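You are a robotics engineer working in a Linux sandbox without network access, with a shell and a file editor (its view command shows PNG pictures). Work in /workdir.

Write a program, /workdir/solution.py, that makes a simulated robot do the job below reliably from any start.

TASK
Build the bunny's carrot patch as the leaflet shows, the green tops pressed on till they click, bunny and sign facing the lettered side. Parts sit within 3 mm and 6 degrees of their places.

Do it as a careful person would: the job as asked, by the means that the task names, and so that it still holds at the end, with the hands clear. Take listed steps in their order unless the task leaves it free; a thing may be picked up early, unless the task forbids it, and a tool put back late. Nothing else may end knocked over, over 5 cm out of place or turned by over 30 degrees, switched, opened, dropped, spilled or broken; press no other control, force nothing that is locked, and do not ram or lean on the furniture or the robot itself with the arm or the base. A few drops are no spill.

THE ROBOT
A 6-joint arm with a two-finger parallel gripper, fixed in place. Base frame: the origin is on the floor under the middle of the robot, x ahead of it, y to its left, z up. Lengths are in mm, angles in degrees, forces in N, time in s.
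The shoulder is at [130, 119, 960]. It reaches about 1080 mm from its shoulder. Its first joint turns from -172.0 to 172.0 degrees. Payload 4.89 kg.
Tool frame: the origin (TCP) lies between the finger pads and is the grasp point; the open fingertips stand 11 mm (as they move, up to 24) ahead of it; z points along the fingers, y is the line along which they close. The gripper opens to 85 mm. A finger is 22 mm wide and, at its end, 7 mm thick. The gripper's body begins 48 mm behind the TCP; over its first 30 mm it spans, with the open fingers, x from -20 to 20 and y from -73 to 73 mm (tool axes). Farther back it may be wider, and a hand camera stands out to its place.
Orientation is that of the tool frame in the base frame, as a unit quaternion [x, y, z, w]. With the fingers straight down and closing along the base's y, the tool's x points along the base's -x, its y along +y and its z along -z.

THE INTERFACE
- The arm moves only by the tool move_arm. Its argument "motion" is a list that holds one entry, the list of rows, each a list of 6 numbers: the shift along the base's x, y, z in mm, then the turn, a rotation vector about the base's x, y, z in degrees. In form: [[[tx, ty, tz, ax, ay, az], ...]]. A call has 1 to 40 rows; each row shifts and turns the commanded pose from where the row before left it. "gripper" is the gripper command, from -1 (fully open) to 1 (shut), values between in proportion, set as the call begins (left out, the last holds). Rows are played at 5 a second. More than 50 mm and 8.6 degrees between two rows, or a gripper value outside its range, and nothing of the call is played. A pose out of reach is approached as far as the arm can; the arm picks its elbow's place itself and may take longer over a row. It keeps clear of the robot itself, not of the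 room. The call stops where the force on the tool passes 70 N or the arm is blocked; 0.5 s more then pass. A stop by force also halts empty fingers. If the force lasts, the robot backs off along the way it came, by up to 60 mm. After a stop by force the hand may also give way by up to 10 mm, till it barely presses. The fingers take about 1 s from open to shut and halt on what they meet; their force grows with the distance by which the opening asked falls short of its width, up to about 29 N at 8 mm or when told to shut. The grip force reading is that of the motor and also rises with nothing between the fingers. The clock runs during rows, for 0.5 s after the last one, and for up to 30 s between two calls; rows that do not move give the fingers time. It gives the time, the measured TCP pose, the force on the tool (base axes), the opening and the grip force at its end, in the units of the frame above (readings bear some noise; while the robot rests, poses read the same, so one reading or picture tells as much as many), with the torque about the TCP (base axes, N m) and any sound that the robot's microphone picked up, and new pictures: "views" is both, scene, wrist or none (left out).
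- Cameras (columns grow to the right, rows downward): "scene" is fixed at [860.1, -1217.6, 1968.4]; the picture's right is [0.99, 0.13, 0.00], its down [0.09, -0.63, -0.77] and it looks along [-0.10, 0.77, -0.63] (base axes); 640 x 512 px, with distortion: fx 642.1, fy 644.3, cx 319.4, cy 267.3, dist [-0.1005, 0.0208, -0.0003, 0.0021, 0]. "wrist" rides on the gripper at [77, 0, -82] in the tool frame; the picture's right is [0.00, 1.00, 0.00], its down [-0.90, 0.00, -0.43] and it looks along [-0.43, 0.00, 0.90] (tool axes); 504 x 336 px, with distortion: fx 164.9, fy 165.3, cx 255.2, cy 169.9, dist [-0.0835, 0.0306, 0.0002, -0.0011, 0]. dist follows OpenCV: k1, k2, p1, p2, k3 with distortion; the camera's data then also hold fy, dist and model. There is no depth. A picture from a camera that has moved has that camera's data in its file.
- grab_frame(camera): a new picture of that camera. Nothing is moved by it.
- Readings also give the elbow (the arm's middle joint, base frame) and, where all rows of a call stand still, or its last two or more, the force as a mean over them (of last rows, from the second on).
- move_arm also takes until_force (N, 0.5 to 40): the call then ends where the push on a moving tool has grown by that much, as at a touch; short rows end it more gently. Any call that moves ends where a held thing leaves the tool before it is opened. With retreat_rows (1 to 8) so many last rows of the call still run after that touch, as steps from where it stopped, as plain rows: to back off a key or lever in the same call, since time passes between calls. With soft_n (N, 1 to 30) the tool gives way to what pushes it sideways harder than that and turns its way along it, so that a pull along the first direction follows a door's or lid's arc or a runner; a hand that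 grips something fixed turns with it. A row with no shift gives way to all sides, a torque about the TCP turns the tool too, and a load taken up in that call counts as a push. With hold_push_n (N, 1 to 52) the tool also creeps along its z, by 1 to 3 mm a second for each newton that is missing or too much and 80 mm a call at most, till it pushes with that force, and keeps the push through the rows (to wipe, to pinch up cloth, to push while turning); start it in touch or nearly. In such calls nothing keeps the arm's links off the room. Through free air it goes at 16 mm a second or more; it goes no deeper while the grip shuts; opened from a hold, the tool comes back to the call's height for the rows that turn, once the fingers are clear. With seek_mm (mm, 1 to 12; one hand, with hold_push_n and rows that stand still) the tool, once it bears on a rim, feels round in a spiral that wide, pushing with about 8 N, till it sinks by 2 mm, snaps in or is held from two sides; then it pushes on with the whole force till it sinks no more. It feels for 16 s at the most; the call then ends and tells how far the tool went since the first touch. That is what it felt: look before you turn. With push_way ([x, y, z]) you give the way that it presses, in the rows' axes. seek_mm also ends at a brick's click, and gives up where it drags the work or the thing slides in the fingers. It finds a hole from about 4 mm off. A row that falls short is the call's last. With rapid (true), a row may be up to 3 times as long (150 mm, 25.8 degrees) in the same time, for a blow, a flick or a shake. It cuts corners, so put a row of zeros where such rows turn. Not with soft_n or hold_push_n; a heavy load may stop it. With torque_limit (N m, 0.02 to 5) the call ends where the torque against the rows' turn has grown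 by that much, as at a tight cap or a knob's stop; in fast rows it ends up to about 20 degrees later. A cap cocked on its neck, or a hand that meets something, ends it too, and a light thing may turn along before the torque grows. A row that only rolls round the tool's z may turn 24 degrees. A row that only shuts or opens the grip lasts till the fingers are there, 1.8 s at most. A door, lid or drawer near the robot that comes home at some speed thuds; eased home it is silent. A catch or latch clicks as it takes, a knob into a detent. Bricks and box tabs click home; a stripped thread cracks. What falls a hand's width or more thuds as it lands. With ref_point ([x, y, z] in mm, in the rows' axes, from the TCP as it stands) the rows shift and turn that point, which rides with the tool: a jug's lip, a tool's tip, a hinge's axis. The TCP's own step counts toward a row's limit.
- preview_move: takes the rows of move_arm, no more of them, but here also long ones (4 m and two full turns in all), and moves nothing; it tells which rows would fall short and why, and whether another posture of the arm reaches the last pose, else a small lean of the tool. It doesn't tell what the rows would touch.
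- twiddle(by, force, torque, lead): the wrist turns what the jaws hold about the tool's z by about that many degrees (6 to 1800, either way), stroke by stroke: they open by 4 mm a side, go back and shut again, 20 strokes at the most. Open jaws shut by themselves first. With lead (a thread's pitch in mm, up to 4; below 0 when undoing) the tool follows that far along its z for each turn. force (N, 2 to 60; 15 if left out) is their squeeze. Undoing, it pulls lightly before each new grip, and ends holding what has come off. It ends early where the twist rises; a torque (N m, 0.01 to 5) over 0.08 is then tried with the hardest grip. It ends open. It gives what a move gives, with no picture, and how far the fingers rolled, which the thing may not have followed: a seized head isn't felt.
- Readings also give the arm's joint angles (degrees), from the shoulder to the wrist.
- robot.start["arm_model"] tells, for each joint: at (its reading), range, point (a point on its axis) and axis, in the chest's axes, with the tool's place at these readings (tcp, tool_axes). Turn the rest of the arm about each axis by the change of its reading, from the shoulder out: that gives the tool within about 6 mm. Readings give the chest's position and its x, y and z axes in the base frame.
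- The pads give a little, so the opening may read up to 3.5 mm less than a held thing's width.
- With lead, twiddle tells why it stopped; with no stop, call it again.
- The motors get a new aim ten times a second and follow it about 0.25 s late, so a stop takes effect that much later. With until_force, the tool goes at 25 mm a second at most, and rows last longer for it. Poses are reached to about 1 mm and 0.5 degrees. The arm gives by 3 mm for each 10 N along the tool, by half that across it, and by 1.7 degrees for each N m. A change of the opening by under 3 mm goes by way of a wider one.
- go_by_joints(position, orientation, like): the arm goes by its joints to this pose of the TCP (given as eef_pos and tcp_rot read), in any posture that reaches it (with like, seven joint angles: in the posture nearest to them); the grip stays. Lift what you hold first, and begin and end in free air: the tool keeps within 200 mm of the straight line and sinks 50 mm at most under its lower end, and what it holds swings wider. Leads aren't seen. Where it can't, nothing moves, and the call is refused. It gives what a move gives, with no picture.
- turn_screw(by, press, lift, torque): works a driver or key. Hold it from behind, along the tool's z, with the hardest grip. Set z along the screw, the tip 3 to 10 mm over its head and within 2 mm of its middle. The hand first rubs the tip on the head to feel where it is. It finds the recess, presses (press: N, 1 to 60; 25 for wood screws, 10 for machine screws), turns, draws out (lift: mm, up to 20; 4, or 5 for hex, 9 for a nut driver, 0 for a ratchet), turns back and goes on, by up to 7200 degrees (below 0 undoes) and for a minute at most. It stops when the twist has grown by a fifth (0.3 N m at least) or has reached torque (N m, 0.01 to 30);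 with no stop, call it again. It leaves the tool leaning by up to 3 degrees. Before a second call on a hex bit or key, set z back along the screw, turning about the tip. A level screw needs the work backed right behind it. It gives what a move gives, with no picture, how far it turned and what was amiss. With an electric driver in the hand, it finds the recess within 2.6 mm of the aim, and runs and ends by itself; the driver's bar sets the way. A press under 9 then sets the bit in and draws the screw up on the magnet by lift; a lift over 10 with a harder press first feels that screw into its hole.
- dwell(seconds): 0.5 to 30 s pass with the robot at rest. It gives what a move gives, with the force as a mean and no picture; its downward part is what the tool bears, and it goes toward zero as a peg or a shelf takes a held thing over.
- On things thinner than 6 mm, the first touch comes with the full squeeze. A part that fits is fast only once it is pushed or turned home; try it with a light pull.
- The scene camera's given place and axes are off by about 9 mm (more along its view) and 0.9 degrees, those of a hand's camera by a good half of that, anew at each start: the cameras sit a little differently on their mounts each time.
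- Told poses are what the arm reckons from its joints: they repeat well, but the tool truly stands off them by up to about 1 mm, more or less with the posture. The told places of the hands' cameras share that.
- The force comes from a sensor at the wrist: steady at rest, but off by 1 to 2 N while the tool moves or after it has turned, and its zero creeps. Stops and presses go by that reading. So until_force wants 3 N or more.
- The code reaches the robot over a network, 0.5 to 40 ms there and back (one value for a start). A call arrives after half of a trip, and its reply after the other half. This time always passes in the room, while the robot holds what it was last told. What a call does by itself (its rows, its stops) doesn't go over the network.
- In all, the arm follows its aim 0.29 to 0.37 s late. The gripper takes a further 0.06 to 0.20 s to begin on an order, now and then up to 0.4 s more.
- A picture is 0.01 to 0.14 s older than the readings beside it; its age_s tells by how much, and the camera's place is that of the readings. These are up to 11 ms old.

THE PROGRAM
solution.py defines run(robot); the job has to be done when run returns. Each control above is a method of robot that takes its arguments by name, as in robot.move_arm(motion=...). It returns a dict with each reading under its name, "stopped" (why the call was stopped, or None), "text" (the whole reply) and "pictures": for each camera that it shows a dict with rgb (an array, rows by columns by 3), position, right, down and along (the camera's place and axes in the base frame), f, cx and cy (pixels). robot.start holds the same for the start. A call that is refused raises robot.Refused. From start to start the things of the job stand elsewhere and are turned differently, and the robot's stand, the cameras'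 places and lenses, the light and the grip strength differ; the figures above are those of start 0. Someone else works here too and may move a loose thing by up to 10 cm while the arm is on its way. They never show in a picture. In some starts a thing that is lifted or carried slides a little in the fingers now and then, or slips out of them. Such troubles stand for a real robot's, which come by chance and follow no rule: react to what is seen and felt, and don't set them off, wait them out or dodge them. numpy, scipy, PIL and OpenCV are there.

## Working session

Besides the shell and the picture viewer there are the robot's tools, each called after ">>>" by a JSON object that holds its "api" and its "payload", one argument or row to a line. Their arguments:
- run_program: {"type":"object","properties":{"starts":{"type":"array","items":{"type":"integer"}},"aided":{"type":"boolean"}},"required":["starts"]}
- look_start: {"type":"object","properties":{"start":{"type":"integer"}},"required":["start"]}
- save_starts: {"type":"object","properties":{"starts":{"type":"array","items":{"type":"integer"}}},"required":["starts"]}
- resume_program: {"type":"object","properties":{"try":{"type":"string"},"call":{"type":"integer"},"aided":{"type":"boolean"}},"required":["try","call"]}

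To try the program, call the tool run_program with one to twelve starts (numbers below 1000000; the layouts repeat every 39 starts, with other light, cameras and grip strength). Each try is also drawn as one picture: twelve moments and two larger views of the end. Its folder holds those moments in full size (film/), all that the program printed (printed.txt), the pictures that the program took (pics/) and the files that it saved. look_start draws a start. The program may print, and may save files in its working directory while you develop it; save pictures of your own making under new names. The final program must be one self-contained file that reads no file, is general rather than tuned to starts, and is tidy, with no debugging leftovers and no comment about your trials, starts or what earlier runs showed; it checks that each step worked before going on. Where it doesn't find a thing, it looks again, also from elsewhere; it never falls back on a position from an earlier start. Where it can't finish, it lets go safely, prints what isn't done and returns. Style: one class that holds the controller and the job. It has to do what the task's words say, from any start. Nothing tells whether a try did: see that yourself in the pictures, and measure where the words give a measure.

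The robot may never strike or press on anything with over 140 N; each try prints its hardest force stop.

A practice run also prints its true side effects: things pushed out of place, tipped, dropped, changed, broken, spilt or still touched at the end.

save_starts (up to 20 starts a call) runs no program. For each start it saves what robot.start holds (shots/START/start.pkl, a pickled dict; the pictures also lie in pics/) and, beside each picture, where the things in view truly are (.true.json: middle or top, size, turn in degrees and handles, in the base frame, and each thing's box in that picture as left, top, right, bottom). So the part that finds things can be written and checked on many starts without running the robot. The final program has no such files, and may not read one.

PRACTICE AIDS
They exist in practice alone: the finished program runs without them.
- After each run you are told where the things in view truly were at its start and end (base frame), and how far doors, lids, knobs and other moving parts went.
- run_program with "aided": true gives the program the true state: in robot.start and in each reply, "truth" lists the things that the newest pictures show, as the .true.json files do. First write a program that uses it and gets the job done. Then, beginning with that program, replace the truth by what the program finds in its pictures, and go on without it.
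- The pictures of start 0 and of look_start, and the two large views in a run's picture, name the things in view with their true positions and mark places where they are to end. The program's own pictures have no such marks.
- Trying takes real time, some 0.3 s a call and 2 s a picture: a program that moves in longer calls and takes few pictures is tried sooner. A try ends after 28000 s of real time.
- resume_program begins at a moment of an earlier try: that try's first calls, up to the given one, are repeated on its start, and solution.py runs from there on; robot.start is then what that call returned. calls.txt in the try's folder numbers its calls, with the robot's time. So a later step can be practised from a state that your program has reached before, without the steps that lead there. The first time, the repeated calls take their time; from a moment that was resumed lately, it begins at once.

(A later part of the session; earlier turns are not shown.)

```bash
cd /workdir; cat src/40_arm.py src/50_survey.py
```

```text
    # ------------------------------------------------------------------ the arm

    @staticmethod
    def joints_for(tool):
        """Turn, shoulder, elbow, pitch, side lean and roll for a tool pose, and the reach to spare."""
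        axis = tool[:3, 2]
        wrist = tool[:3, 3] - HAND * axis - SHOULDER
        turn = np.arctan2(wrist[1], wrist[0]) - np.arcsin(OFFSET / max(np.hypot(*wrist[:2]), OFFSET))
        out, left = np.array([np.cos(turn), np.sin(turn), 0]), np.array([-np.sin(turn), np.cos(turn), 0])
        back = np.cross(left, axis)
        back /= np.linalg.norm(back)
        u, v = (wrist + WRIST * back) @ out, wrist[2] + WRIST * back[2]
        span = np.hypot(u, v)
        elbow = np.arccos(np.clip((span ** 2 - UPPER_ARM ** 2 - FOREARM ** 2) / (2 * UPPER_ARM * FOREARM), -1, 1))
        shoulder = np.arctan2(v, u) + np.arctan2(FOREARM * np.sin(elbow), UPPER_ARM + FOREARM * np.cos(elbow))
        roll = np.arctan2(np.cross(back, tool[:3, 0]) @ axis, back @ tool[:3, 0])
        angles = turn, shoulder, elbow, np.arctan2(axis @ out, -axis[2]), np.arcsin(axis @ left), roll
        return np.degrees(angles), UPPER_ARM + FOREARM - span

    @staticmethod
    def arm_at(joints):
        """The tool pose at these joints, and points along the wrist and forearm."""
        turn, shoulder, elbow, pitch, side, roll = np.radians(joints)
        out, left = np.array([np.cos(turn), np.sin(turn), 0]), np.array([-np.sin(turn), np.cos(turn), 0])
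        up = np.array([0, 0, 1.0])
        knee = SHOULDER + UPPER_ARM * (np.cos(shoulder) * out + np.sin(shoulder) * up)
        end = knee + FOREARM * (np.cos(shoulder - elbow) * out + np.sin(shoulder - elbow) * up)
        axis = np.cos(side) * (np.sin(pitch) * out - np.cos(pitch) * up) + np.sin(side) * left
        back = -np.cos(pitch) * out - np.sin(pitch) * up
        wrist = end + OFFSET * left - WRIST * back
        across = np.cos(roll) * back + np.sin(roll) * np.cross(axis, back)
        tool = np.eye(4)
        tool[:3] = np.c_[across, np.cross(axis, across), axis, wrist + HAND * axis]
        links = [end + part * (knee - end) for part in (0.1, 0.2, 0.3)]
        links += [end + part * left for part in (-25, 15, 55, 95, OFFSET)]
        links += [wrist + part * back for part in (0, 50, 125)] + [wrist + part * axis for part in (-25, 40, 75)]
        return tool, np.array(links)

    def reachable(self, tool, spare=SPARE_REACH):
        joints, room = self.joints_for(tool)
        return room >= spare and abs(joints[5]) < ROLL_LIMIT and abs(joints[4]) < 65 and joints[3] > -55 and joints[2] < 160

    def hand_spheres(self, width):
        """Spheres (x, y, z, radius) in the tool frame that cover the hand and its camera."""
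        y, tip = width / 2, self.finger_tip(width)
        shut = np.radians(47 * (1 - width / 85) - 7)
        spheres = [(80, 0, -98, 32), (50, 0, -115, 30), (0, 0, -68, 24), (0, 0, -100, 43), (0, 0, -130, 46)]
        pad = ((y, tip), (y + 7.5, tip), (y + 11, tip - 6), (y + 14, tip - 13), (y + 14, tip - 22),
               (y + 15, tip - 32), (y, tip - 12), (y, tip - 25))
        outer = np.linspace((y + 25.5, tip - 51), (30.6 + 31.7 * np.cos(shut), 31.7 * np.sin(shut) - 83.5), 6)
        inner = np.linspace((y + 7.5, tip - 44), (13, -77.5), 5)
        for side in (-1, 1):
            spheres += [(x, side * u, z, 0) for u, z in pad for x in (-11, -5.5, 0, 5.5, 11)]
            spheres += [(x, side * u, z, 8) for u, z in outer for x in (-7.5, 7.5)]
            spheres += [(x, side * u, z, 7) for u, z in inner for x in (-14, 0, 14)]
        return np.array(spheres, float)

    def clearance(self, tools, width, load=None, things=None):
        """The least gap between the arm, with its load (kind, pose in the hand), and the table and things."""
        spheres = self.hand_spheres(width)
        points, radii = [], []
        for tool in tools:
            links = self.arm_at(self.joints_for(tool)[0])[1]
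            points += [self.apply(tool, spheres[:, :3]), links]
            radii += [spheres[:, 3], np.full(len(links), LINK_RADIUS)]
        points, radii = np.vstack(points), np.concatenate(radii)
        gap = np.min(points[:, 2] - radii) - self.table
        if load is not None:
            edges = self.shapes[load[0]].edges
            body = np.vstack([self.apply(tool @ load[1], edges[::len(edges) // 120 + 1, :3]) for tool in tools])
            points, radii = np.vstack([points, body]), np.r_[radii, np.zeros(len(body))]
        return min(gap, self.gaps(points, radii, self.others() if things is None else things).min())

    def others(self, *skipped):
        """The known things that are neither in the hand nor among the skipped ones."""
        return [thing for thing in self.things if thing.in_hand is None and thing not in skipped]

    def gaps(self, points, radii, things):
        """For each sphere, the gap to the nearest of the things."""
        gaps = np.full(len(points), 200.0)
        for thing in things:
            for frame, half, corner in self.shapes[thing.kind].blocks:
                frame = thing.pose @ frame
                q = np.maximum(np.abs((points - frame[:3, 3]) @ frame[:3, :3]) - half, 0)
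                flat = np.maximum(np.hypot(q[:, 0], q[:, 1]) - corner, 0)
                gaps = np.minimum(gaps, np.hypot(flat, q[:, 2]) - radii)
        return gaps

    def within_reach(self, tool):
        """The pose, drawn in towards the base as far as the arm's length asks."""
        tool = tool.copy()
        inward = np.r_[SHOULDER[:2] - tool[:2, 3], 0]
        for _ in range(4):
            lack = SPARE_REACH + 0.5 - self.joints_for(tool)[1]
            if lack > 0:
                tool[:3, 3] += 1.1 * lack * inward / np.linalg.norm(inward)
        return tool

    def column(self, tool, load=None):
        """Poses from this one up, till hand and load are above all the parts; an empty hand first draws back."""
        points = self.hand_spheres(40)
        lowest = np.min(self.apply(tool, points[:, :3])[:, 2] - points[:, 3])
        if load is not None:
            lowest = min(lowest, self.apply(tool @ load[1], self.shapes[load[0]].edges[:, :3])[:, 2].min())
        rise = max(self.table + ABOVE_PARTS - lowest, 0.0)
        poses = []
        for way in (0, 6, 12, 20, 30, DRAW_BACK, 56, 72, 90, 110, 135):
            back = min(way, DRAW_BACK) if load is None else 0.0
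            poses.append(self.pose(z=way - back) @ tool @ self.pose(z=-back))
            if poses[-1][2, 3] >= tool[2, 3] + rise:
                break
        poses[-1] = self.pose(z=tool[2, 3] + rise - poses[-1][2, 3]) @ poses[-1]
        return [self.within_reach(pose) for pose in poses]

    def sweep(self, stops):
        """Tool poses one row apart along which the joints run evenly from stop to stop."""
        poses = []
        for start, goal in zip(stops, stops[1:]):
            first, last = self.joints_for(start)[0], self.joints_for(goal)[0]
            fine = [self.arm_at(first + part * (last - first))[0] for part in np.linspace(0, 1, 9)]
            steps = np.array([self.row(a, b) for a, b in zip(fine, fine[1:])])
            size = np.maximum(np.linalg.norm(steps[:, :3], axis=1) / ROW_SHIFT,
                              np.linalg.norm(steps[:, 3:], axis=1) / ROW_TURN)
            count = int(np.ceil(1.05 * 8 * size.max() + 1e-6))
            poses += [self.arm_at(first + k / count * (last - first))[0] for k in range(1, count)] + [goal]
        return poses

    def route(self, start, goal, width, load=None):
        """A free way between two poses above the parts; a higher and nearer one if need be."""
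        wanted = min(25.0, self.clearance([start, goal], width, load) - 1.0)
        best, best_gap = None, 2.0
        detours = [()] + [((rise, draw),) for rise, draw in ((30, 0), (40, 60), (90, 60), (120, 140), (200, 220))]
        for detour in detours:
            stops = [start]
            for rise, draw in detour:
                for tool in (start, goal):
                    inward = SHOULDER[:2] - tool[:2, 3]
                    radius = np.linalg.norm(inward)
                    shift = inward / radius * np.clip(radius - 380, 0, draw)
                    stops.append(self.within_reach(self.pose(*shift, rise) @ tool))
            poses = self.sweep(stops + [goal])
            gap = self.clearance(poses, width, load)
            if gap >= wanted:
                return poses
            if gap > best_gap:
                best, best_gap = poses, gap
        return best

    # ------------------------------------------------------------------ moving

    def tool(self):
        tool = np.eye(4)
        tool[:3, :3] = Rotation.from_quat(self.reply['tcp_rot']).as_matrix()
        tool[:3, 3] = self.reply['eef_pos']
        return tool

    def load(self):
        return None if self.held is None else (self.held.kind, self.held.in_hand)

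    @staticmethod
    def row(start, goal):
        turn = Rotation.from_matrix(goal[:3, :3] @ start[:3, :3].T).as_rotvec(degrees=True)
        return np.r_[goal[:3, 3] - start[:3, 3], turn]

    def play(self, rows, **options):
        """Plays the rows and keeps the commanded pose, which the tool meets within the arm's dead band."""
        try:
            self.reply = self.robot.move_arm(motion=[[[float(v) for v in row] for row in rows]], **options)
        except self.robot.Refused as refusal:
            raise Trouble(f'a move was refused: {refusal}') from refusal
        self.clicked |= any(word in str(self.reply.get('heard')) for word in ('snap', 'click'))
        tool, command = self.tool(), self.command.copy()
        for row in rows:
            command[:3, :3] = self.twist(turn=row[3:])[:3, :3] @ command[:3, :3]
            command[:3, 3] += row[:3]
        if self.reply['stopped']:
            command[2, 3] = tool[2, 3]
        lag = self.untwist(np.linalg.inv(tool) @ command)
        lag = np.clip(lag, -DEAD_BAND, DEAD_BAND) * np.all(np.abs(lag) < 4 * DEAD_BAND)
        self.command = tool @ self.twist(lag[:3], lag[3:])
        if self.held is not None and self.reply['width'] < 0.4 * self.held.grasp.width:
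            thing, self.held = self.held, None
            thing.pose, thing.in_hand = tool @ thing.in_hand, None
            raise Missing(thing)
        return self.reply['stopped']

    def follow(self, poses, step=ROW_SHIFT, **options):
        """Moves through the poses. Gives the reason if the arm stopped on the way."""
        poses = list(poses)
        while poses:
            rows, last = [], self.command
            while poses and len(rows) < 39:
                row = self.row(last, poses[0])
                count = int(max(1, np.ceil(np.linalg.norm(row[:3]) / step), np.ceil(np.linalg.norm(row[3:]) / ROW_TURN)))
                taken = min(count, 39 - len(rows))
                rows += [row / count] * taken
                if taken == count:
                    last = poses.pop(0)
            if self.play(rows + [np.zeros(6)], **options):
                return self.reply['stopped']
        return None

    def way_to(self, goal):
        """Poses that lead up from here and above the parts to a pose that is above them too."""
        way_up = self.column(self.command, self.load())
        poses = self.route(way_up[-1], goal, self.reply['width'], self.load())
        return None if poses is None else way_up[1:-1:2] + way_up[-1:] + poses

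    def go(self, poses, step=ROW_SHIFT, **options):
        if self.follow(poses, step, **options):
            raise Trouble('the arm stopped on its way: ' + str(self.reply['stopped']))
        if np.linalg.norm(self.row(self.tool(), poses[-1])) > 6:
            raise Trouble('the arm fell short of its aim')

    def travel(self, goal):
        poses = self.way_to(goal)
        if poses is None:
            raise Trouble('there is no free way for the arm')
        self.go(poses)

    def set_width(self, width):
        self.play([np.zeros(6)], gripper=float(np.clip(1 - 2 * width / 85, -1, 1)))

    def look(self):
        return self.make_view(self.robot.grab_frame(camera='wrist'))

    # ------------------------------------------------------------------ the survey

    def new_thing(self, kind, pose=np.eye(4), holder=None, depth=0.0):
        thing = Record(kind=kind, pose=pose.copy(), holder=holder, depth=depth, in_hand=None, noted=None, grasp=None,
                       failed_grasps=[], seats=[], lost=False, front_known=SYMMETRY.get(kind) != 360, done=False)
        self.things.append(thing)
        return thing

    def forget(self, thing):
        self.things = [other for other in self.things if other is not thing and other.holder is not thing]

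    def bearing(self, point):
        return float(np.degrees(np.arctan2(point[1] - SHOULDER[1], point[0] - SHOULDER[0])))

    def view_from_above(self, bearing, radius):
        self.travel(self.pose(SHOULDER[0], 0, self.table + 360, bearing) @ self.twist((radius, 0, 0), (0, -12, 0)) @ DOWN)
        return self.look()

    def viewpoint(self, target, heading, slope, distance):
        """A tool pose above the parts whose camera sees the target along a heading, sloped from upright."""
        tool = self.pose(*target, heading) @ self.twist(turn=(0, 15 - slope, 0)) @ DOWN
        sight = np.array([-np.sin(np.radians(15)), 0, np.cos(np.radians(15))])
        tool = tool @ self.pose(*(-distance * sight - self.mount[:3, 3]))
        return self.column(self.within_reach(tool), self.load())[-1]

    def view_of(self, target, headings, slope=15.0, distance=270.0):
        """A picture of the target along the first heading that the arm can take, if any."""
        for heading in headings:
            for farther in (0, 50, 110):
                tool = self.viewpoint(target, heading, slope, distance + farther)
                if self.reachable(tool) and self.clearance([tool], self.reply['width'], self.load()) > 22:
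                    if self.way_to(tool) is not None:
                        self.travel(tool)
                        return self.look()
        return None

    def fit(self, views, thing, spread, pivot=np.eye(4)):
        """Coarse search and least squares on the thing's edges, round its estimate."""
        self.align(views, thing, spread, pivot, 600)
        return self.refine(views, thing, spread, pivot)

    def nearest(self, views, thing, count):
        """The views that show the thing largest."""
        points = self.apply(thing.pose, self.shapes[thing.kind].probes[0][2])
        sizes = [self.in_sight(view, points, [thing] + self.riders(thing)).mean() /
                 np.linalg.norm(self.eye(view)[:3, 3] - points[0]) for view in views]
        return [views[k] for k in np.argsort(sizes)[::-1][:count]]

    def locate(self, views, thing, centre, radius, yaws, screens=()):
        """Finds a thing that stands on the table: by its colours first, then by its edges."""
        before, best, best_merit = thing.pose, None, 0.0
        reach = self.shapes[thing.kind].high[0]
        spread = (4, 4, 0, 0, 0, 0 if thing.kind == 'carrot' else float(np.clip(250 / reach, 2, 14)))
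        found = self.candidates(views, thing, centre, radius, yaws, screens)
        if found and self.riders(thing) and np.ptp(yaws) > 180:
            found += [(found[0][0], pose) for pose in self.turns(found[0][1], 90)[1:]]
        for score, pose in found:
            self.shift(thing, pose)
            if score < 0.3 or self.overlaps(thing):
                continue
            near = self.nearest(views, thing, 3)
            support = self.fit(near, thing, spread).support
            riding = [self.backing(near, rider) for rider in self.riders(thing)]
            merit = score + support + (3 * np.mean(riding) if riding else 0)
            if support > 0.35 and merit > best_merit:
                best, best_merit = thing.pose, merit
        self.shift(thing, before if best is None else best)
        return best is not None

    def backing(self, views, thing):
        """How well the pictures bear out a part at its estimate, by edges and by colour."""
        before, masks = thing.pose, [self.open_area(view, ()) for view in views]
        support = self.refine(views, thing, (0.5, 0.5, 0.3, 0.3, 0.1, 0.3)).support
        self.shift(thing, before)
        return support + 0.5 * self.colour_score(views, masks, self.shapes[thing.kind].probes, before[None])[0]

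    def overlaps(self, thing):
        """Whether the thing's foot would lie inside another thing."""
        foot = self.apply(thing.pose, [(0, 0, 10)])
        return self.gaps(foot, 0, self.others(thing, *self.riders(thing)))[0] < 3

    def find_bed_and_leaflet(self):
        """Looks over the table from high up, from more places till both show."""
        tool = self.tool()
        self.follow([self.pose(z=max(0.0, self.table + 330 - tool[2, 3])) @ tool])
        bearings = (35, 0, -35) if self.bearing(tool[:3, 3]) > 0 else (-35, 0, 35)
        for extra, radius in ((bearings, 470), ((15, -18, -55), 530), ((-80, 65), 470)):
            self.overview += [self.view_from_above(bearing, radius) for bearing in extra]
            self.learn_green(self.overview)
            self.things = []
            for kind, yaws in (('bed', range(0, 180, 12)), ('leaflet', range(-168, 0, 6))):
                screens, thing = list(self.things), self.new_thing(kind)
                found = self.candidates(self.overview, thing, (450, 0), 750, yaws, screens)
                if not found or found[0][0] < 0.55:
                    break
                thing.pose = found[0][1]
            else:
                self.bed, self.leaflet = self.things
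                return
        raise Trouble('the bed or the leaflet is not to be seen')

    def calibrate(self):
        """Finds the hand camera's true mount, and the bed, from views all round the bed."""
        bed, views, poses = self.bed, [], []
        middle = self.apply(bed.pose, (0, 0, BED_TOP))
        for turn, slope in ((-140, 15), (-70, 35), (0, 45), (0, 0), (70, 35), (140, 15)):
            headings = self.bearing(middle) + turn * np.array([1, 0.8, 0.6])
            views.append(self.view_of(middle, headings, slope, 250))
        views = [view for view in views if view is not None]
        if len(views) < 3:
            raise Trouble('the bed can not be seen from enough sides')
        self.solve_mount(views)
        self.overview += views

    def solve_mount(self, views):
        bed, corners = self.bed, self.box(-100, 100, -66, 66, 0, POST_TOP)
        for reach in (16, 5):
            start, seen = bed.pose, []
            for view in views:
                bed.pose = start
                self.align([view], bed, (reach, reach, reach, 0, 0, reach / 4), tries=3000)
                support = self.fit([view], bed, (3, 3, 3, 1, 1, 1)).support
                seen.append((view, support, self.apply(np.linalg.inv(self.eye(view)) @ bed.pose, corners)))
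            off = self.untwist(np.linalg.inv(self.told_mount) @ self.mount)

            def misses(x):
                mount, pose = self.mount @ self.twist(x[:3], x[3:6]), start @ self.pose(*x[6:])
                gaps = [support ** 2 * (self.apply(view.tool @ mount, points) - self.apply(pose, corners))
                        for view, support, points in seen]
                return np.r_[np.ravel(gaps), (off + x[:6]) / MOUNT_SPREAD, (pose[2, 3] - TABLE) / 4]

            x = least_squares(misses, np.zeros(10), loss='soft_l1', f_scale=0.7).x
            self.mount, bed.pose = self.mount @ self.twist(x[:3], x[3:6]), start @ self.pose(*x[6:])
            if self.hole_darkness(views, bed.pose @ self.pose(yaw=180)) > self.hole_darkness(views, bed.pose):
                bed.pose = bed.pose @ self.pose(yaw=180)
        for _ in range(3):
            fit = self.refine(views, bed, (2, 2, 2, 0, 0, 1), mount_spread=MOUNT_SPREAD, reaches=(2, 1.5, 1.2, 1.2))
        if fit.support < 0.5:
            raise Trouble('the pictures of the bed do not agree')
        self.table = bed.pose[2, 3]
        self.leaflet.pose[2, 3] = self.table

    def hole_darkness(self, views, pose):
        """How much darker the bed's holes are than their mirror places; the three round ones are in front."""
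        holes = np.array([(x + u, y + v, BED_TOP) for x, y in CARROT_HOLES + (BUNNY_HOLE,)
                          for u, v in ((0, 0), (6, 0), (-6, 0), (0, 6), (0, -6))])
        return -np.mean([self.sample(view.log, self.project(view, self.apply(pose, holes))) for view in views])

    def find_holders(self):
        """Finds the two holders with the parts in them, and places the leaflet more exactly."""
        self.fit(self.nearest(self.overview, self.leaflet, 4), self.leaflet, (16, 16, 0, 0, 0, 3))
        self.rack, self.tray = self.new_thing('rack'), self.new_thing('tray')
        for y, kind in RACK_SLOTS:
            self.new_thing(kind, self.pose(0, y, HOLDER_FLOOR), self.rack, RACK_TOP - HOLDER_FLOOR)
        for x, y in TRAY_PEGS:
            self.new_thing('top', self.pose(x, y, TRAY_TOP), self.tray, PEG_LENGTH)
        self.new_thing('sign', self.pose(*TRAY_SIGN, HOLDER_FLOOR), self.tray, TRAY_TOP - HOLDER_FLOOR)
        for holder in (self.tray, self.rack):
            for bearing in (None, -55, 55, -20, 20):
                if bearing is not None:
                    self.overview.append(self.view_from_above(bearing, 560))
                if self.locate(self.overview, holder, (450, 0), 750, range(0, 360, 12)):
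                    break
            else:
                raise Trouble('a parts holder is not to be seen')

    def find_loose_parts(self):
        """Finds the carrots and the bunny, which stand anywhere round the bed and the holders."""
        missing, middle = ['carrot'] * 3 + ['bunny'], self.tray.pose[:3, 3]
        bearing = self.bearing(middle)
        rounds = ((((-90, 120), 0), ((130, 90), 30), ((130, -130), -30), ((-70, -170), 0)),
                  (((0, 0), 90), ((0, 0), -90), ((220, 0), 0), ((0, 300), 0)), (((0, 520), 0), ((0, -300), 40)))
        for places in rounds:
            for (x, y), turn in places:
                target = self.apply(self.pose(*middle, bearing), (x, y, 40))
                view = self.view_of(target, bearing + np.array([turn, 0, -40, 40]), 15, 300)
                self.overview += [view] if view is not None else []
            for kind in list(missing):
                screens, thing = list(self.things), self.new_thing(kind)
                yaws = (0,) if kind == 'carrot' else range(0, 180, 20)
                if self.locate(self.overview, thing, self.bed.pose[:3, 3], 800, yaws, screens):
                    missing.remove(kind)
                else:
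                    self.forget(thing)
            if not missing:
                return
        raise Trouble('not to be seen: ' + ', '.join(missing))
```

```bash
cd /workdir; cat src/60_plan.py src/70_track.py
```

```text
    # ------------------------------------------------------------------ choosing a grasp and a place

    def grasps(self, thing, pose):
        """The ways to hold a part at this pose, the best first. A firm one has the pads on flat faces."""
        def grasp(tool, width, cost, firm, skew=0, least_gap=LEAST_GAP):
            return Record(tool=self.pose(yaw=skew) @ tool, in_hand=np.linalg.inv(tool), width=width, cost=cost,
                          firm=firm, opening=width + TAKING_PLAY + abs(skew) / 2, least_gap=least_gap)

        grasps, stands_free = [], thing.holder is None and self.tilt_of(pose) < 5
        for (x, z, yaws, width, cost), lean in itertools.product(HOLDS[thing.kind], LEANS):
            skews = SKEWS if stands_free and thing.kind == 'bunny' and width < 15 else (0,)
            for yaw, skew in itertools.product(yaws, skews):
                tool = self.pose(x, 0, z, yaw) @ self.twist(turn=(0, lean, 0)) @ DOWN @ self.pose(z=-PAD_AHEAD)
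                grasps.append(grasp(tool, width, cost + abs(lean) / 4 + 1.5 * abs(skew), width < 15, skew))
        up = pose[2, :3] * (thing.kind in ROUND, 1, 0)
        if np.linalg.norm(up) > 0.5:
            up /= np.linalg.norm(up)
            across = np.array([0, 0, 1.0]) if 'fence' in thing.kind else np.cross(up, (0, 0, 1))
            for (x, z, width, dip, cost), lean, side in itertools.product(SIDE_HOLDS[thing.kind], SIDE_LEANS, (1, -1)):
                frame, slope = self.pose(x, 0, z), np.tan(np.radians(abs(lean)))
                frame[:3, :3] = np.c_[np.cross(side * across, up), side * across, up]
                corner = np.sign(lean) * (min(dip / slope, 22) - dip * slope) / 2, 0, -dip
                pad = self.pose(np.sign(lean) * 11, 0, -self.finger_tip(width))
                grasps.append(grasp(frame @ self.twist(corner, (0, lean, 0)) @ DOWN @ pad, width,
                                    cost + abs(abs(lean) - 46) / 10, False, least_gap=-0.5))
        return sorted(grasps, key=lambda entry: entry.cost)

    def way_cost(self, thing, pose, tool, in_hand, grasp, opening, depth):
        """How awkward it is for the hand to come to the part at this pose, or to leave it, laden or empty."""
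        if tool[2, 2] > -0.25 or not self.reachable(tool) or not self.reachable(self.pose(z=depth + 12) @ tool):
            return np.inf
        others, load = self.others(thing), (thing.kind, in_hand)
        if any(self.clearance([tool], width, None, others) < grasp.least_gap for width in (opening, grasp.width)):
            return np.inf
        laden, empty = self.column(tool, load), self.column(tool)
        if not all(self.reachable(step) for step in laden + empty):
            return np.inf
        gap = self.clearance(laden + empty, opening, None, others)
        drawn_in = [step for step in laden if not np.allclose(step[:2, 3], tool[:2, 3])]
        if drawn_in:
            gap = min(gap, self.clearance(drawn_in, opening, load, others))
        itself = [Record(kind=thing.kind, pose=pose)]
        if gap < grasp.least_gap or self.clearance(empty[1:], opening, None, itself) < 1:
            return np.inf
        roll = abs(self.joints_for(tool)[0][5])
        return max(0.0, 12 + grasp.least_gap - gap) ** 2 / 6 + 0.3 * len(drawn_in) + roll / 200 + max(0, roll - 150) / 3

    def take_cost(self, thing, pose, grasp):
        failed = sum(np.allclose(grasp.tool, tool, atol=0.5) for tool in thing.failed_grasps)
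        way = self.way_cost(thing, pose, pose @ grasp.tool, grasp.in_hand, grasp, grasp.opening, thing.depth)
        return grasp.cost + 6 * failed + way

    @staticmethod
    def seat_pose(seat, place):
        return place.pose if seat.holder is None else seat.holder.pose @ place.pose

    def place_cost(self, thing, in_hand, grasp, seat, place):
        pose = self.pose(z=place.short) @ self.seat_pose(seat, place)
        return place.short + self.way_cost(thing, pose, pose @ np.linalg.inv(in_hand), in_hand, grasp,
                                           grasp.width + LEAVING_PLAY, seat.depth - place.short)

    def best_place(self, thing, in_hand, grasp, seat, known=None):
        """The easiest of the seat's places for the part so held, and its cost."""
        known, costs = {} if known is None else known, []
        for place in seat.places:
            key = place.short, *(self.seat_pose(seat, place) @ np.linalg.inv(in_hand)).round(2).ravel()
            if key not in known:
                known[key] = self.place_cost(thing, in_hand, grasp, seat, place)
            costs.append(known[key])
        return seat.places[int(np.argmin(costs))], min(costs)

    def plan(self, thing, seat):
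        """The best grasp with which the part can be both taken and set on the seat, and its cost."""
        best, best_cost, known = None, MOST_COST, {}
        for grasp in self.grasps(thing, thing.pose):
            if grasp.cost >= best_cost:
                break
            cost = self.take_cost(thing, thing.pose, grasp)
            if cost < best_cost:
                cost += self.best_place(thing, grasp.in_hand, grasp, seat, known)[1]
            if cost < best_cost:
                best, best_cost = grasp, cost
        return best, best_cost

    @staticmethod
    def new_seat(holder, poses, depth=0.0, shorts=(0,)):
        """Where a part is to stand: its poses in the holder's frame, and how deep it goes in there.

        Where the hand can't follow it all the way, the part is let go so much short and slides home.
        """
        return Record(holder=holder, depth=depth, places=[Record(pose=pose, short=short) for pose in poses
                                                          for short in shorts])

    def turns(self, pose, step):
        return [pose @ self.pose(yaw=yaw) for yaw in range(0, 360, step)]

    def steps(self):
        """The leaflet's steps in their order: the kind of part, and its seat."""
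        def in_bed(kind, x, y, yaw=0, shorts=(0,)):
            rim, depth = (POST_TOP, POST_TOP - BED_TOP) if 'fence' in kind else (BED_TOP, HOLE_DEPTH)
            poses = self.turns(self.pose(x, y, rim - depth, yaw), SYMMETRY[kind])
            return kind, self.new_seat(self.bed, poses, depth, shorts)

        yield in_bed('long fence', 0, 66)
        yield in_bed('short fence', -100, 0, 90)
        yield in_bed('short fence', 100, 0, 90)
        yield in_bed('sign', *SIGN_HOLE)
        yield in_bed('bunny', *BUNNY_HOLE)
        for hole in CARROT_HOLES:
            yield in_bed('carrot', *hole)
        for carrot in [thing for thing in self.riders(self.bed) if thing.kind == 'carrot']:
            pose = self.pose(z=CARROT_SHOULDER, yaw=self.yaw_of(self.bed.pose) - self.yaw_of(carrot.pose))
            yield 'top', self.new_seat(carrot, self.turns(pose, 18), PEG_LENGTH)
        yield in_bed('long fence', 0, -66, shorts=range(0, 41, 5))

    def free_spots(self, thing, count):
        """Places on the bare table, well within reach, with the most room round them."""
        spots = self.grid(range(150, 900, 25), range(-850, 851, 25), (self.table,))
        radius = np.linalg.norm(spots[:, :2] - SHOULDER[:2], axis=1)
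        spots = spots[(radius > 380) & (radius < 820)]
        poses = np.array([self.pose(*spot) for spot in spots])
        masks = [self.open_area(view, self.others(thing)) for view in self.overview]
        ring = self.lathe(((25, 0), (45 + 0.7 * self.shapes[thing.kind].high[0], 0)), 8)
        bare = np.min([self.colour_score(self.overview, masks, [('table', 1.0, points)], poses)
                       for points in ring.reshape(2, 8, 3).transpose(1, 0, 2)], 0)
        room = self.gaps(spots + (0, 0, 10), 0, self.others(thing))
        way = np.linalg.norm(spots - self.bed.pose[:3, 3], axis=1) + np.linalg.norm(spots - thing.pose[:3, 3], axis=1)
        merit = np.where((bare > 0.55 * bare.max()) & (room > 40), np.minimum(room, 110) - 0.1 * way, -np.inf)
        chosen = []
        while len(chosen) < count and np.isfinite(merit.max()):
            chosen.append(poses[np.argmax(merit)])
            merit[np.linalg.norm(spots - chosen[-1][:3, 3], axis=1) < 100] = -np.inf
        return chosen

    def has_room(self, thing, pose, holder=None):
        points = self.apply(pose, self.shapes[thing.kind].edges[::4, :3])
        return self.gaps(points, 0, self.others(thing, holder)).min() > 10

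    def rests(self, thing, seat):
        """Seats where a part can be set down to be taken in a better way, the most helpful first."""
        def seats(holder, poses, depth=0.0):
            frame = np.eye(4) if holder is None else holder.pose
            poses = [pose for pose in poses if self.has_room(thing, frame @ pose, holder)]
            return [self.new_seat(holder, poses, depth)] if poses else []

        spots, onward = self.free_spots(thing, 4), []
        if thing.kind == 'sign':
            onward += seats(self.tray, self.turns(self.pose(*TRAY_SIGN, HOLDER_FLOOR), 180), TRAY_TOP - HOLDER_FLOOR)
        for spot in spots * (thing.kind != 'sign' or thing is self.held):
            onward += seats(None, self.turns(spot, 30))
        if 'fence' in thing.kind:
            half = self.shapes[thing.kind].high[0]
            ends = [self.twist((-26.1 * side, 0, half), (0, 90 * side, 0)) for side in (1, -1)]
            slots = [turned for y, _ in RACK_SLOTS for x in (-25, 25)
                     for turned in self.turns(self.pose(x, y, HOLDER_FLOOR), 180)]
            onward += seats(self.rack, [slot @ end for slot in slots for end in ends], RACK_TOP - HOLDER_FLOOR)
        yield from onward
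        up = (self.command @ thing.in_hand if thing is self.held else thing.pose)[2, :3]
        lying = max(self.stances(thing.kind)[1:], key=lambda stance: stance[2, :3] @ up)
        helpful = [grasp for grasp in self.grasps(thing, lying) if (lying @ grasp.tool)[2, 2] < -0.5 and grasp.cost < 5 and
                   any(self.best_place(thing, grasp.in_hand, grasp, goal)[1] < 15 for goal in [seat] + onward[::-1])]
        for spot in spots:
            poses = [pose @ lying for pose in self.turns(spot, 30)]
            yield from seats(None, [pose for pose in poses if any(self.take_cost(thing, pose, grasp) < 40 for grasp in helpful)])

    def stances(self, kind):
        """How a part rests on a flat ground at the origin: upright, then on its sides."""
        shape, stances = self.shapes[kind], [np.eye(4)]
        pitch = {'carrot': 85.1, 'top': 85.0}.get(kind, 90.0)
        for yaw in {'carrot': range(0, 360, 15), 'top': range(18, 360, 72)}.get(kind, (0, 180)):
            pose = self.twist(turn=(pitch, 0, 0)) @ self.pose(z=-shape.high[2] / 2, yaw=yaw)
            stances.append(self.pose(z=-self.apply(pose, shape.edges[:, :3])[:, 2].min()) @ pose)
        return stances

    # ------------------------------------------------------------------ keeping track of things

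    def base_of(self, thing):
        return thing if thing.holder is None else self.base_of(thing.holder)

    def middle(self, thing):
        """The frame in the middle of a thing, in its own axes."""
        return self.pose(z=self.shapes[thing.kind].high[2] / 2)

    def level_frame(self, thing):
        """The frame in the middle of a thing that has the axes of the base."""
        frame = self.middle(thing)
        frame[:3, :3] = thing.pose[:3, :3].T
        return frame

    def apart(self, thing, first, second):
        """How far the thing's edges move, at the most, between two poses."""
        points = self.shapes[thing.kind].edges[:, :3]
        return np.linalg.norm(self.apply(first, points) - self.apply(second, points), axis=1).max()

    def refit(self, views, thing, near, wide, pivot=np.eye(4)):
        """Fits a thing close to its estimate, or farther off if the pictures clearly speak for that."""
        def restore(pose, in_hand):
            self.shift(thing, pose)
            thing.in_hand = in_hand

        before = thing.pose, thing.in_hand
        stayed = self.refine(views, thing, near, pivot, reaches=(1.5, 1.5, 1.2, 1.2))
        close = thing.pose, thing.in_hand
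        restore(*before)
        self.align(views, thing, wide, pivot)
        moved = self.refine(views, thing, np.maximum(near, 0.4 * np.array(wide)), pivot, reaches=(2, 1.5, 1.2, 1.2))
        if moved.support > stayed.support + 0.05:
            return moved
        restore(*close)
        return stayed

    def confirm(self, views, thing, near, wide, pivot=np.eye(4)):
        """Fits the thing round its estimate; it is missing if the pictures don't bear that out."""
        before = thing.pose
        fit = self.refit(views, thing, near, wide, pivot)
        if fit.amount < 20 or fit.support < 0.35:
            self.shift(thing, before)
            if fit.amount >= 20 and thing not in self.excused:
                raise Missing(thing)

    def track(self, views, thing):
        """Brings the estimates of a thing, and of what it stands in, up to date."""
        base = self.base_of(thing)
        reach = np.linalg.norm(np.ptp(self.apply(base.pose, self.shapes[base.kind].edges[:, :3]), axis=0)[:2]) / 2
        turn = 0.0 if base.kind == 'carrot' and self.tilt_of(base.pose) < 10 else 45 / reach
        self.confirm(views, base, (0.8, 0.8, 0.3, 0, 0, turn), (5, 5, 0, 0, 0, 4 * turn), self.level_frame(base))
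        if thing is not base:
            turn, lean = {'carrot': 0, 'top': 2}.get(thing.kind, 0.5), 2.5 if thing.kind == 'sign' else 0.3
            self.confirm(views, thing, (0.7, 0.7, 0.2, lean, 0.1, turn), (2.5, 2.5, 0, 2 * lean, 0, 3 * turn))

    def watch(self, view):
        """Checks that the things round the hand still stand where they did."""
        for thing in self.others(self.leaflet, *self.excused):
            if thing.holder is None and np.linalg.norm(thing.pose[:2, 3] - view.tool[:2, 3]) < 280:
                before = thing.pose
                fit = self.refine([view], thing, (2, 2, 0.5, 0, 0, 1), self.level_frame(thing), reaches=(3, 1.5))
                self.shift(thing, before)
                if fit.amount > 40 and fit.support < 0.3:
                    raise Missing(thing)

    def expect_held(self, view):
        """Takes the held part's edges from its shape. Seen edge-on, only those across the picture tell much."""
        thing = self.held
        edges = thing.noted = self.own_edges(view, thing)
        telling = (np.abs(self.edge_geometry(view, thing, edges)[2][:, 1]) > 0.8) | (not thing.grasp.firm)
        if thing.grasp.firm:
            edges[:, 15] *= np.where(telling, 2.0, 0.1)
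        return telling

    def note_held(self, view):
        """Notes where the edges of the part just taken show, so that later pictures can be compared with this one."""
        thing = self.held
        telling = self.expect_held(view)
        if not thing.grasp.firm:
            self.refine([view], thing, (0.5, 0.3, 0.2, 1, 1, 0), self.pad_frame(view.tool))
        points, uv, normal, rate, _ = self.edge_geometry(view, thing, thing.noted)
        miss, strength = self.find_edges(view, uv, normal, thing.noted[:, 12:15], 2.5 if thing.grasp.firm else 1.2)
        seen = telling & (strength > 0.3) & self.in_sight(view, points, [thing])
        shift = np.einsum('nij,nj->ni', np.linalg.pinv(rate), (seen * miss)[:, None] * normal)
        thing.noted[:, :3] += shift @ self.pose_in(view, thing)[:3, :3]

    def pad_frame(self, tool):
        """The frame, on the held part, about which it slides and turns between the pads."""
        pads = np.linalg.inv(self.held.in_hand) @ self.pose(z=PAD_AHEAD)
        pads[:3, :3] = (tool @ self.held.in_hand)[:3, :3].T @ self.upright(tool)
        return pads

    def track_held(self, view):
        """Follows the held part as it slides or turns in the fingers, and tells whether it has."""
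        thing, before = self.held, self.held.in_hand
        free = np.array([1, 0.4, 1, 0.05, 1, 0.05] if thing.grasp.firm else [1, 1, 1, 1, 1, 0.3])
        pads = self.pad_frame(view.tool)
        fit = self.refit([view], thing, free * (0.3, 0.2, 0.4, 1, 1, 1), free * (1.5, 0.5, 9, 7, 7, 7), pads)
        if fit.support < 0.55:
            best = fit.support + 0.1, thing.in_hand, thing.noted
            for x, z, turn in itertools.product((0, -6, 6), range(0, -36, -7), range(-28, 29, 7)):
                thing.in_hand = before
                self.nudge(thing, np.array([x, 0, z, 0, turn, 0.0]), pads)
                self.expect_held(view)
                pivot = self.pad_frame(view.tool)
                self.align([view], thing, free * (3.5, 0, 4, 4, 4, 0), pivot, 300)
                slid = self.refine([view], thing, free * (2, 0.3, 3, 3, 3, 1), pivot, reaches=(2, 1.2))
                merit = slid.support * min(1.0, slid.amount / max(0.6 * fit.amount, 10)) - (abs(x) + abs(turn) - z) / 800
                if merit > best[0]:
                    best = merit, thing.in_hand, thing.noted
            _, thing.in_hand, thing.noted = best
        return self.apart(thing, before, thing.in_hand) > 2

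    @staticmethod
    def upright(tool):
        """Axes with y along the line on which the fingers close and z as near upright as may be."""
        x = np.cross(tool[:3, 1], (0, 0, 1))
        x /= np.linalg.norm(x)
        return np.c_[x, tool[:3, 1], np.cross(x, tool[:3, 1])]

    def front_shown(self, views, thing):
        """From -1 to 1: whether the pictures show the sign's writing or the bunny's belly on its -y side."""
        votes, amount = 0.0, 0.3
        for view in views:
            sight = self.apply(np.linalg.inv(thing.pose), self.eye(view)[:3, 3]) - (0, 0, 80)
            distance = np.linalg.norm(sight)
            if abs(sight[1]) < 0.3 * distance or distance > 480:
                continue
            y = (np.sign(sight[1]) * self.shapes[thing.kind].high[1],)
            if thing.kind == 'bunny':
                mark, tint = self.grid((-4, 4), y, (42, 48, 54)), np.array([-0.6, 1.0, 2.8])
                ground = np.vstack([self.grid((-6, 6), y, (20, 72)), self.grid((-18, 18), y, (50,))])
            else:
                mark, tint = self.grid(range(-15, 16, 6), y, (109, 112, 118, 121)), np.array([0.9, -2.0, -2.4])
                ground = self.grid((-26, 26), y, (108, 115, 122))
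            mark, ground = self.apply(thing.pose, mark), self.apply(thing.pose, ground)
            if self.in_sight(view, np.vstack([mark, ground]), [thing]).all():
                hues = self.hues(view)
                step = self.sample(hues, self.project(view, mark)).mean(0) - \
                    self.sample(hues, self.project(view, ground)).mean(0)
                weight = abs(sight[1]) / distance * (300 / distance) ** 2
                votes -= np.sign(sight[1]) * weight * np.clip(3 * (step @ tint - 0.5), -1, 1)
                amount += weight
        return votes / amount

    def find_front(self, thing):
        """Looks at the part's faces and turns its estimate so that -y is its front."""
        middle, views = self.apply(thing.pose, (0, 0, 80)), []
        for side, slope in ((1, 45), (-1, 45), (1, 30), (-1, 30)):
            way = side * thing.pose[:3, 1]
            if abs(way[2]) > 0.6:
                heading, slope = self.bearing(middle) + side * slope, 15
            else:
                heading = np.degrees(np.arctan2(way[1], way[0]))
            view = self.view_of(middle, heading + np.array([0, 25, -25, 45, -45]), slope, 230)
            if view is not None:
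                views.append(view)
                self.track([view], thing)
            vote = self.front_shown(views, thing)
            if abs(vote) > 0.5:
                break
        if abs(vote) < 0.2:
            raise Trouble(f'the front of the {thing.kind} can not be told')
        if vote < 0:
            thing.pose = thing.pose @ self.pose(yaw=180)
        thing.front_known = True
```

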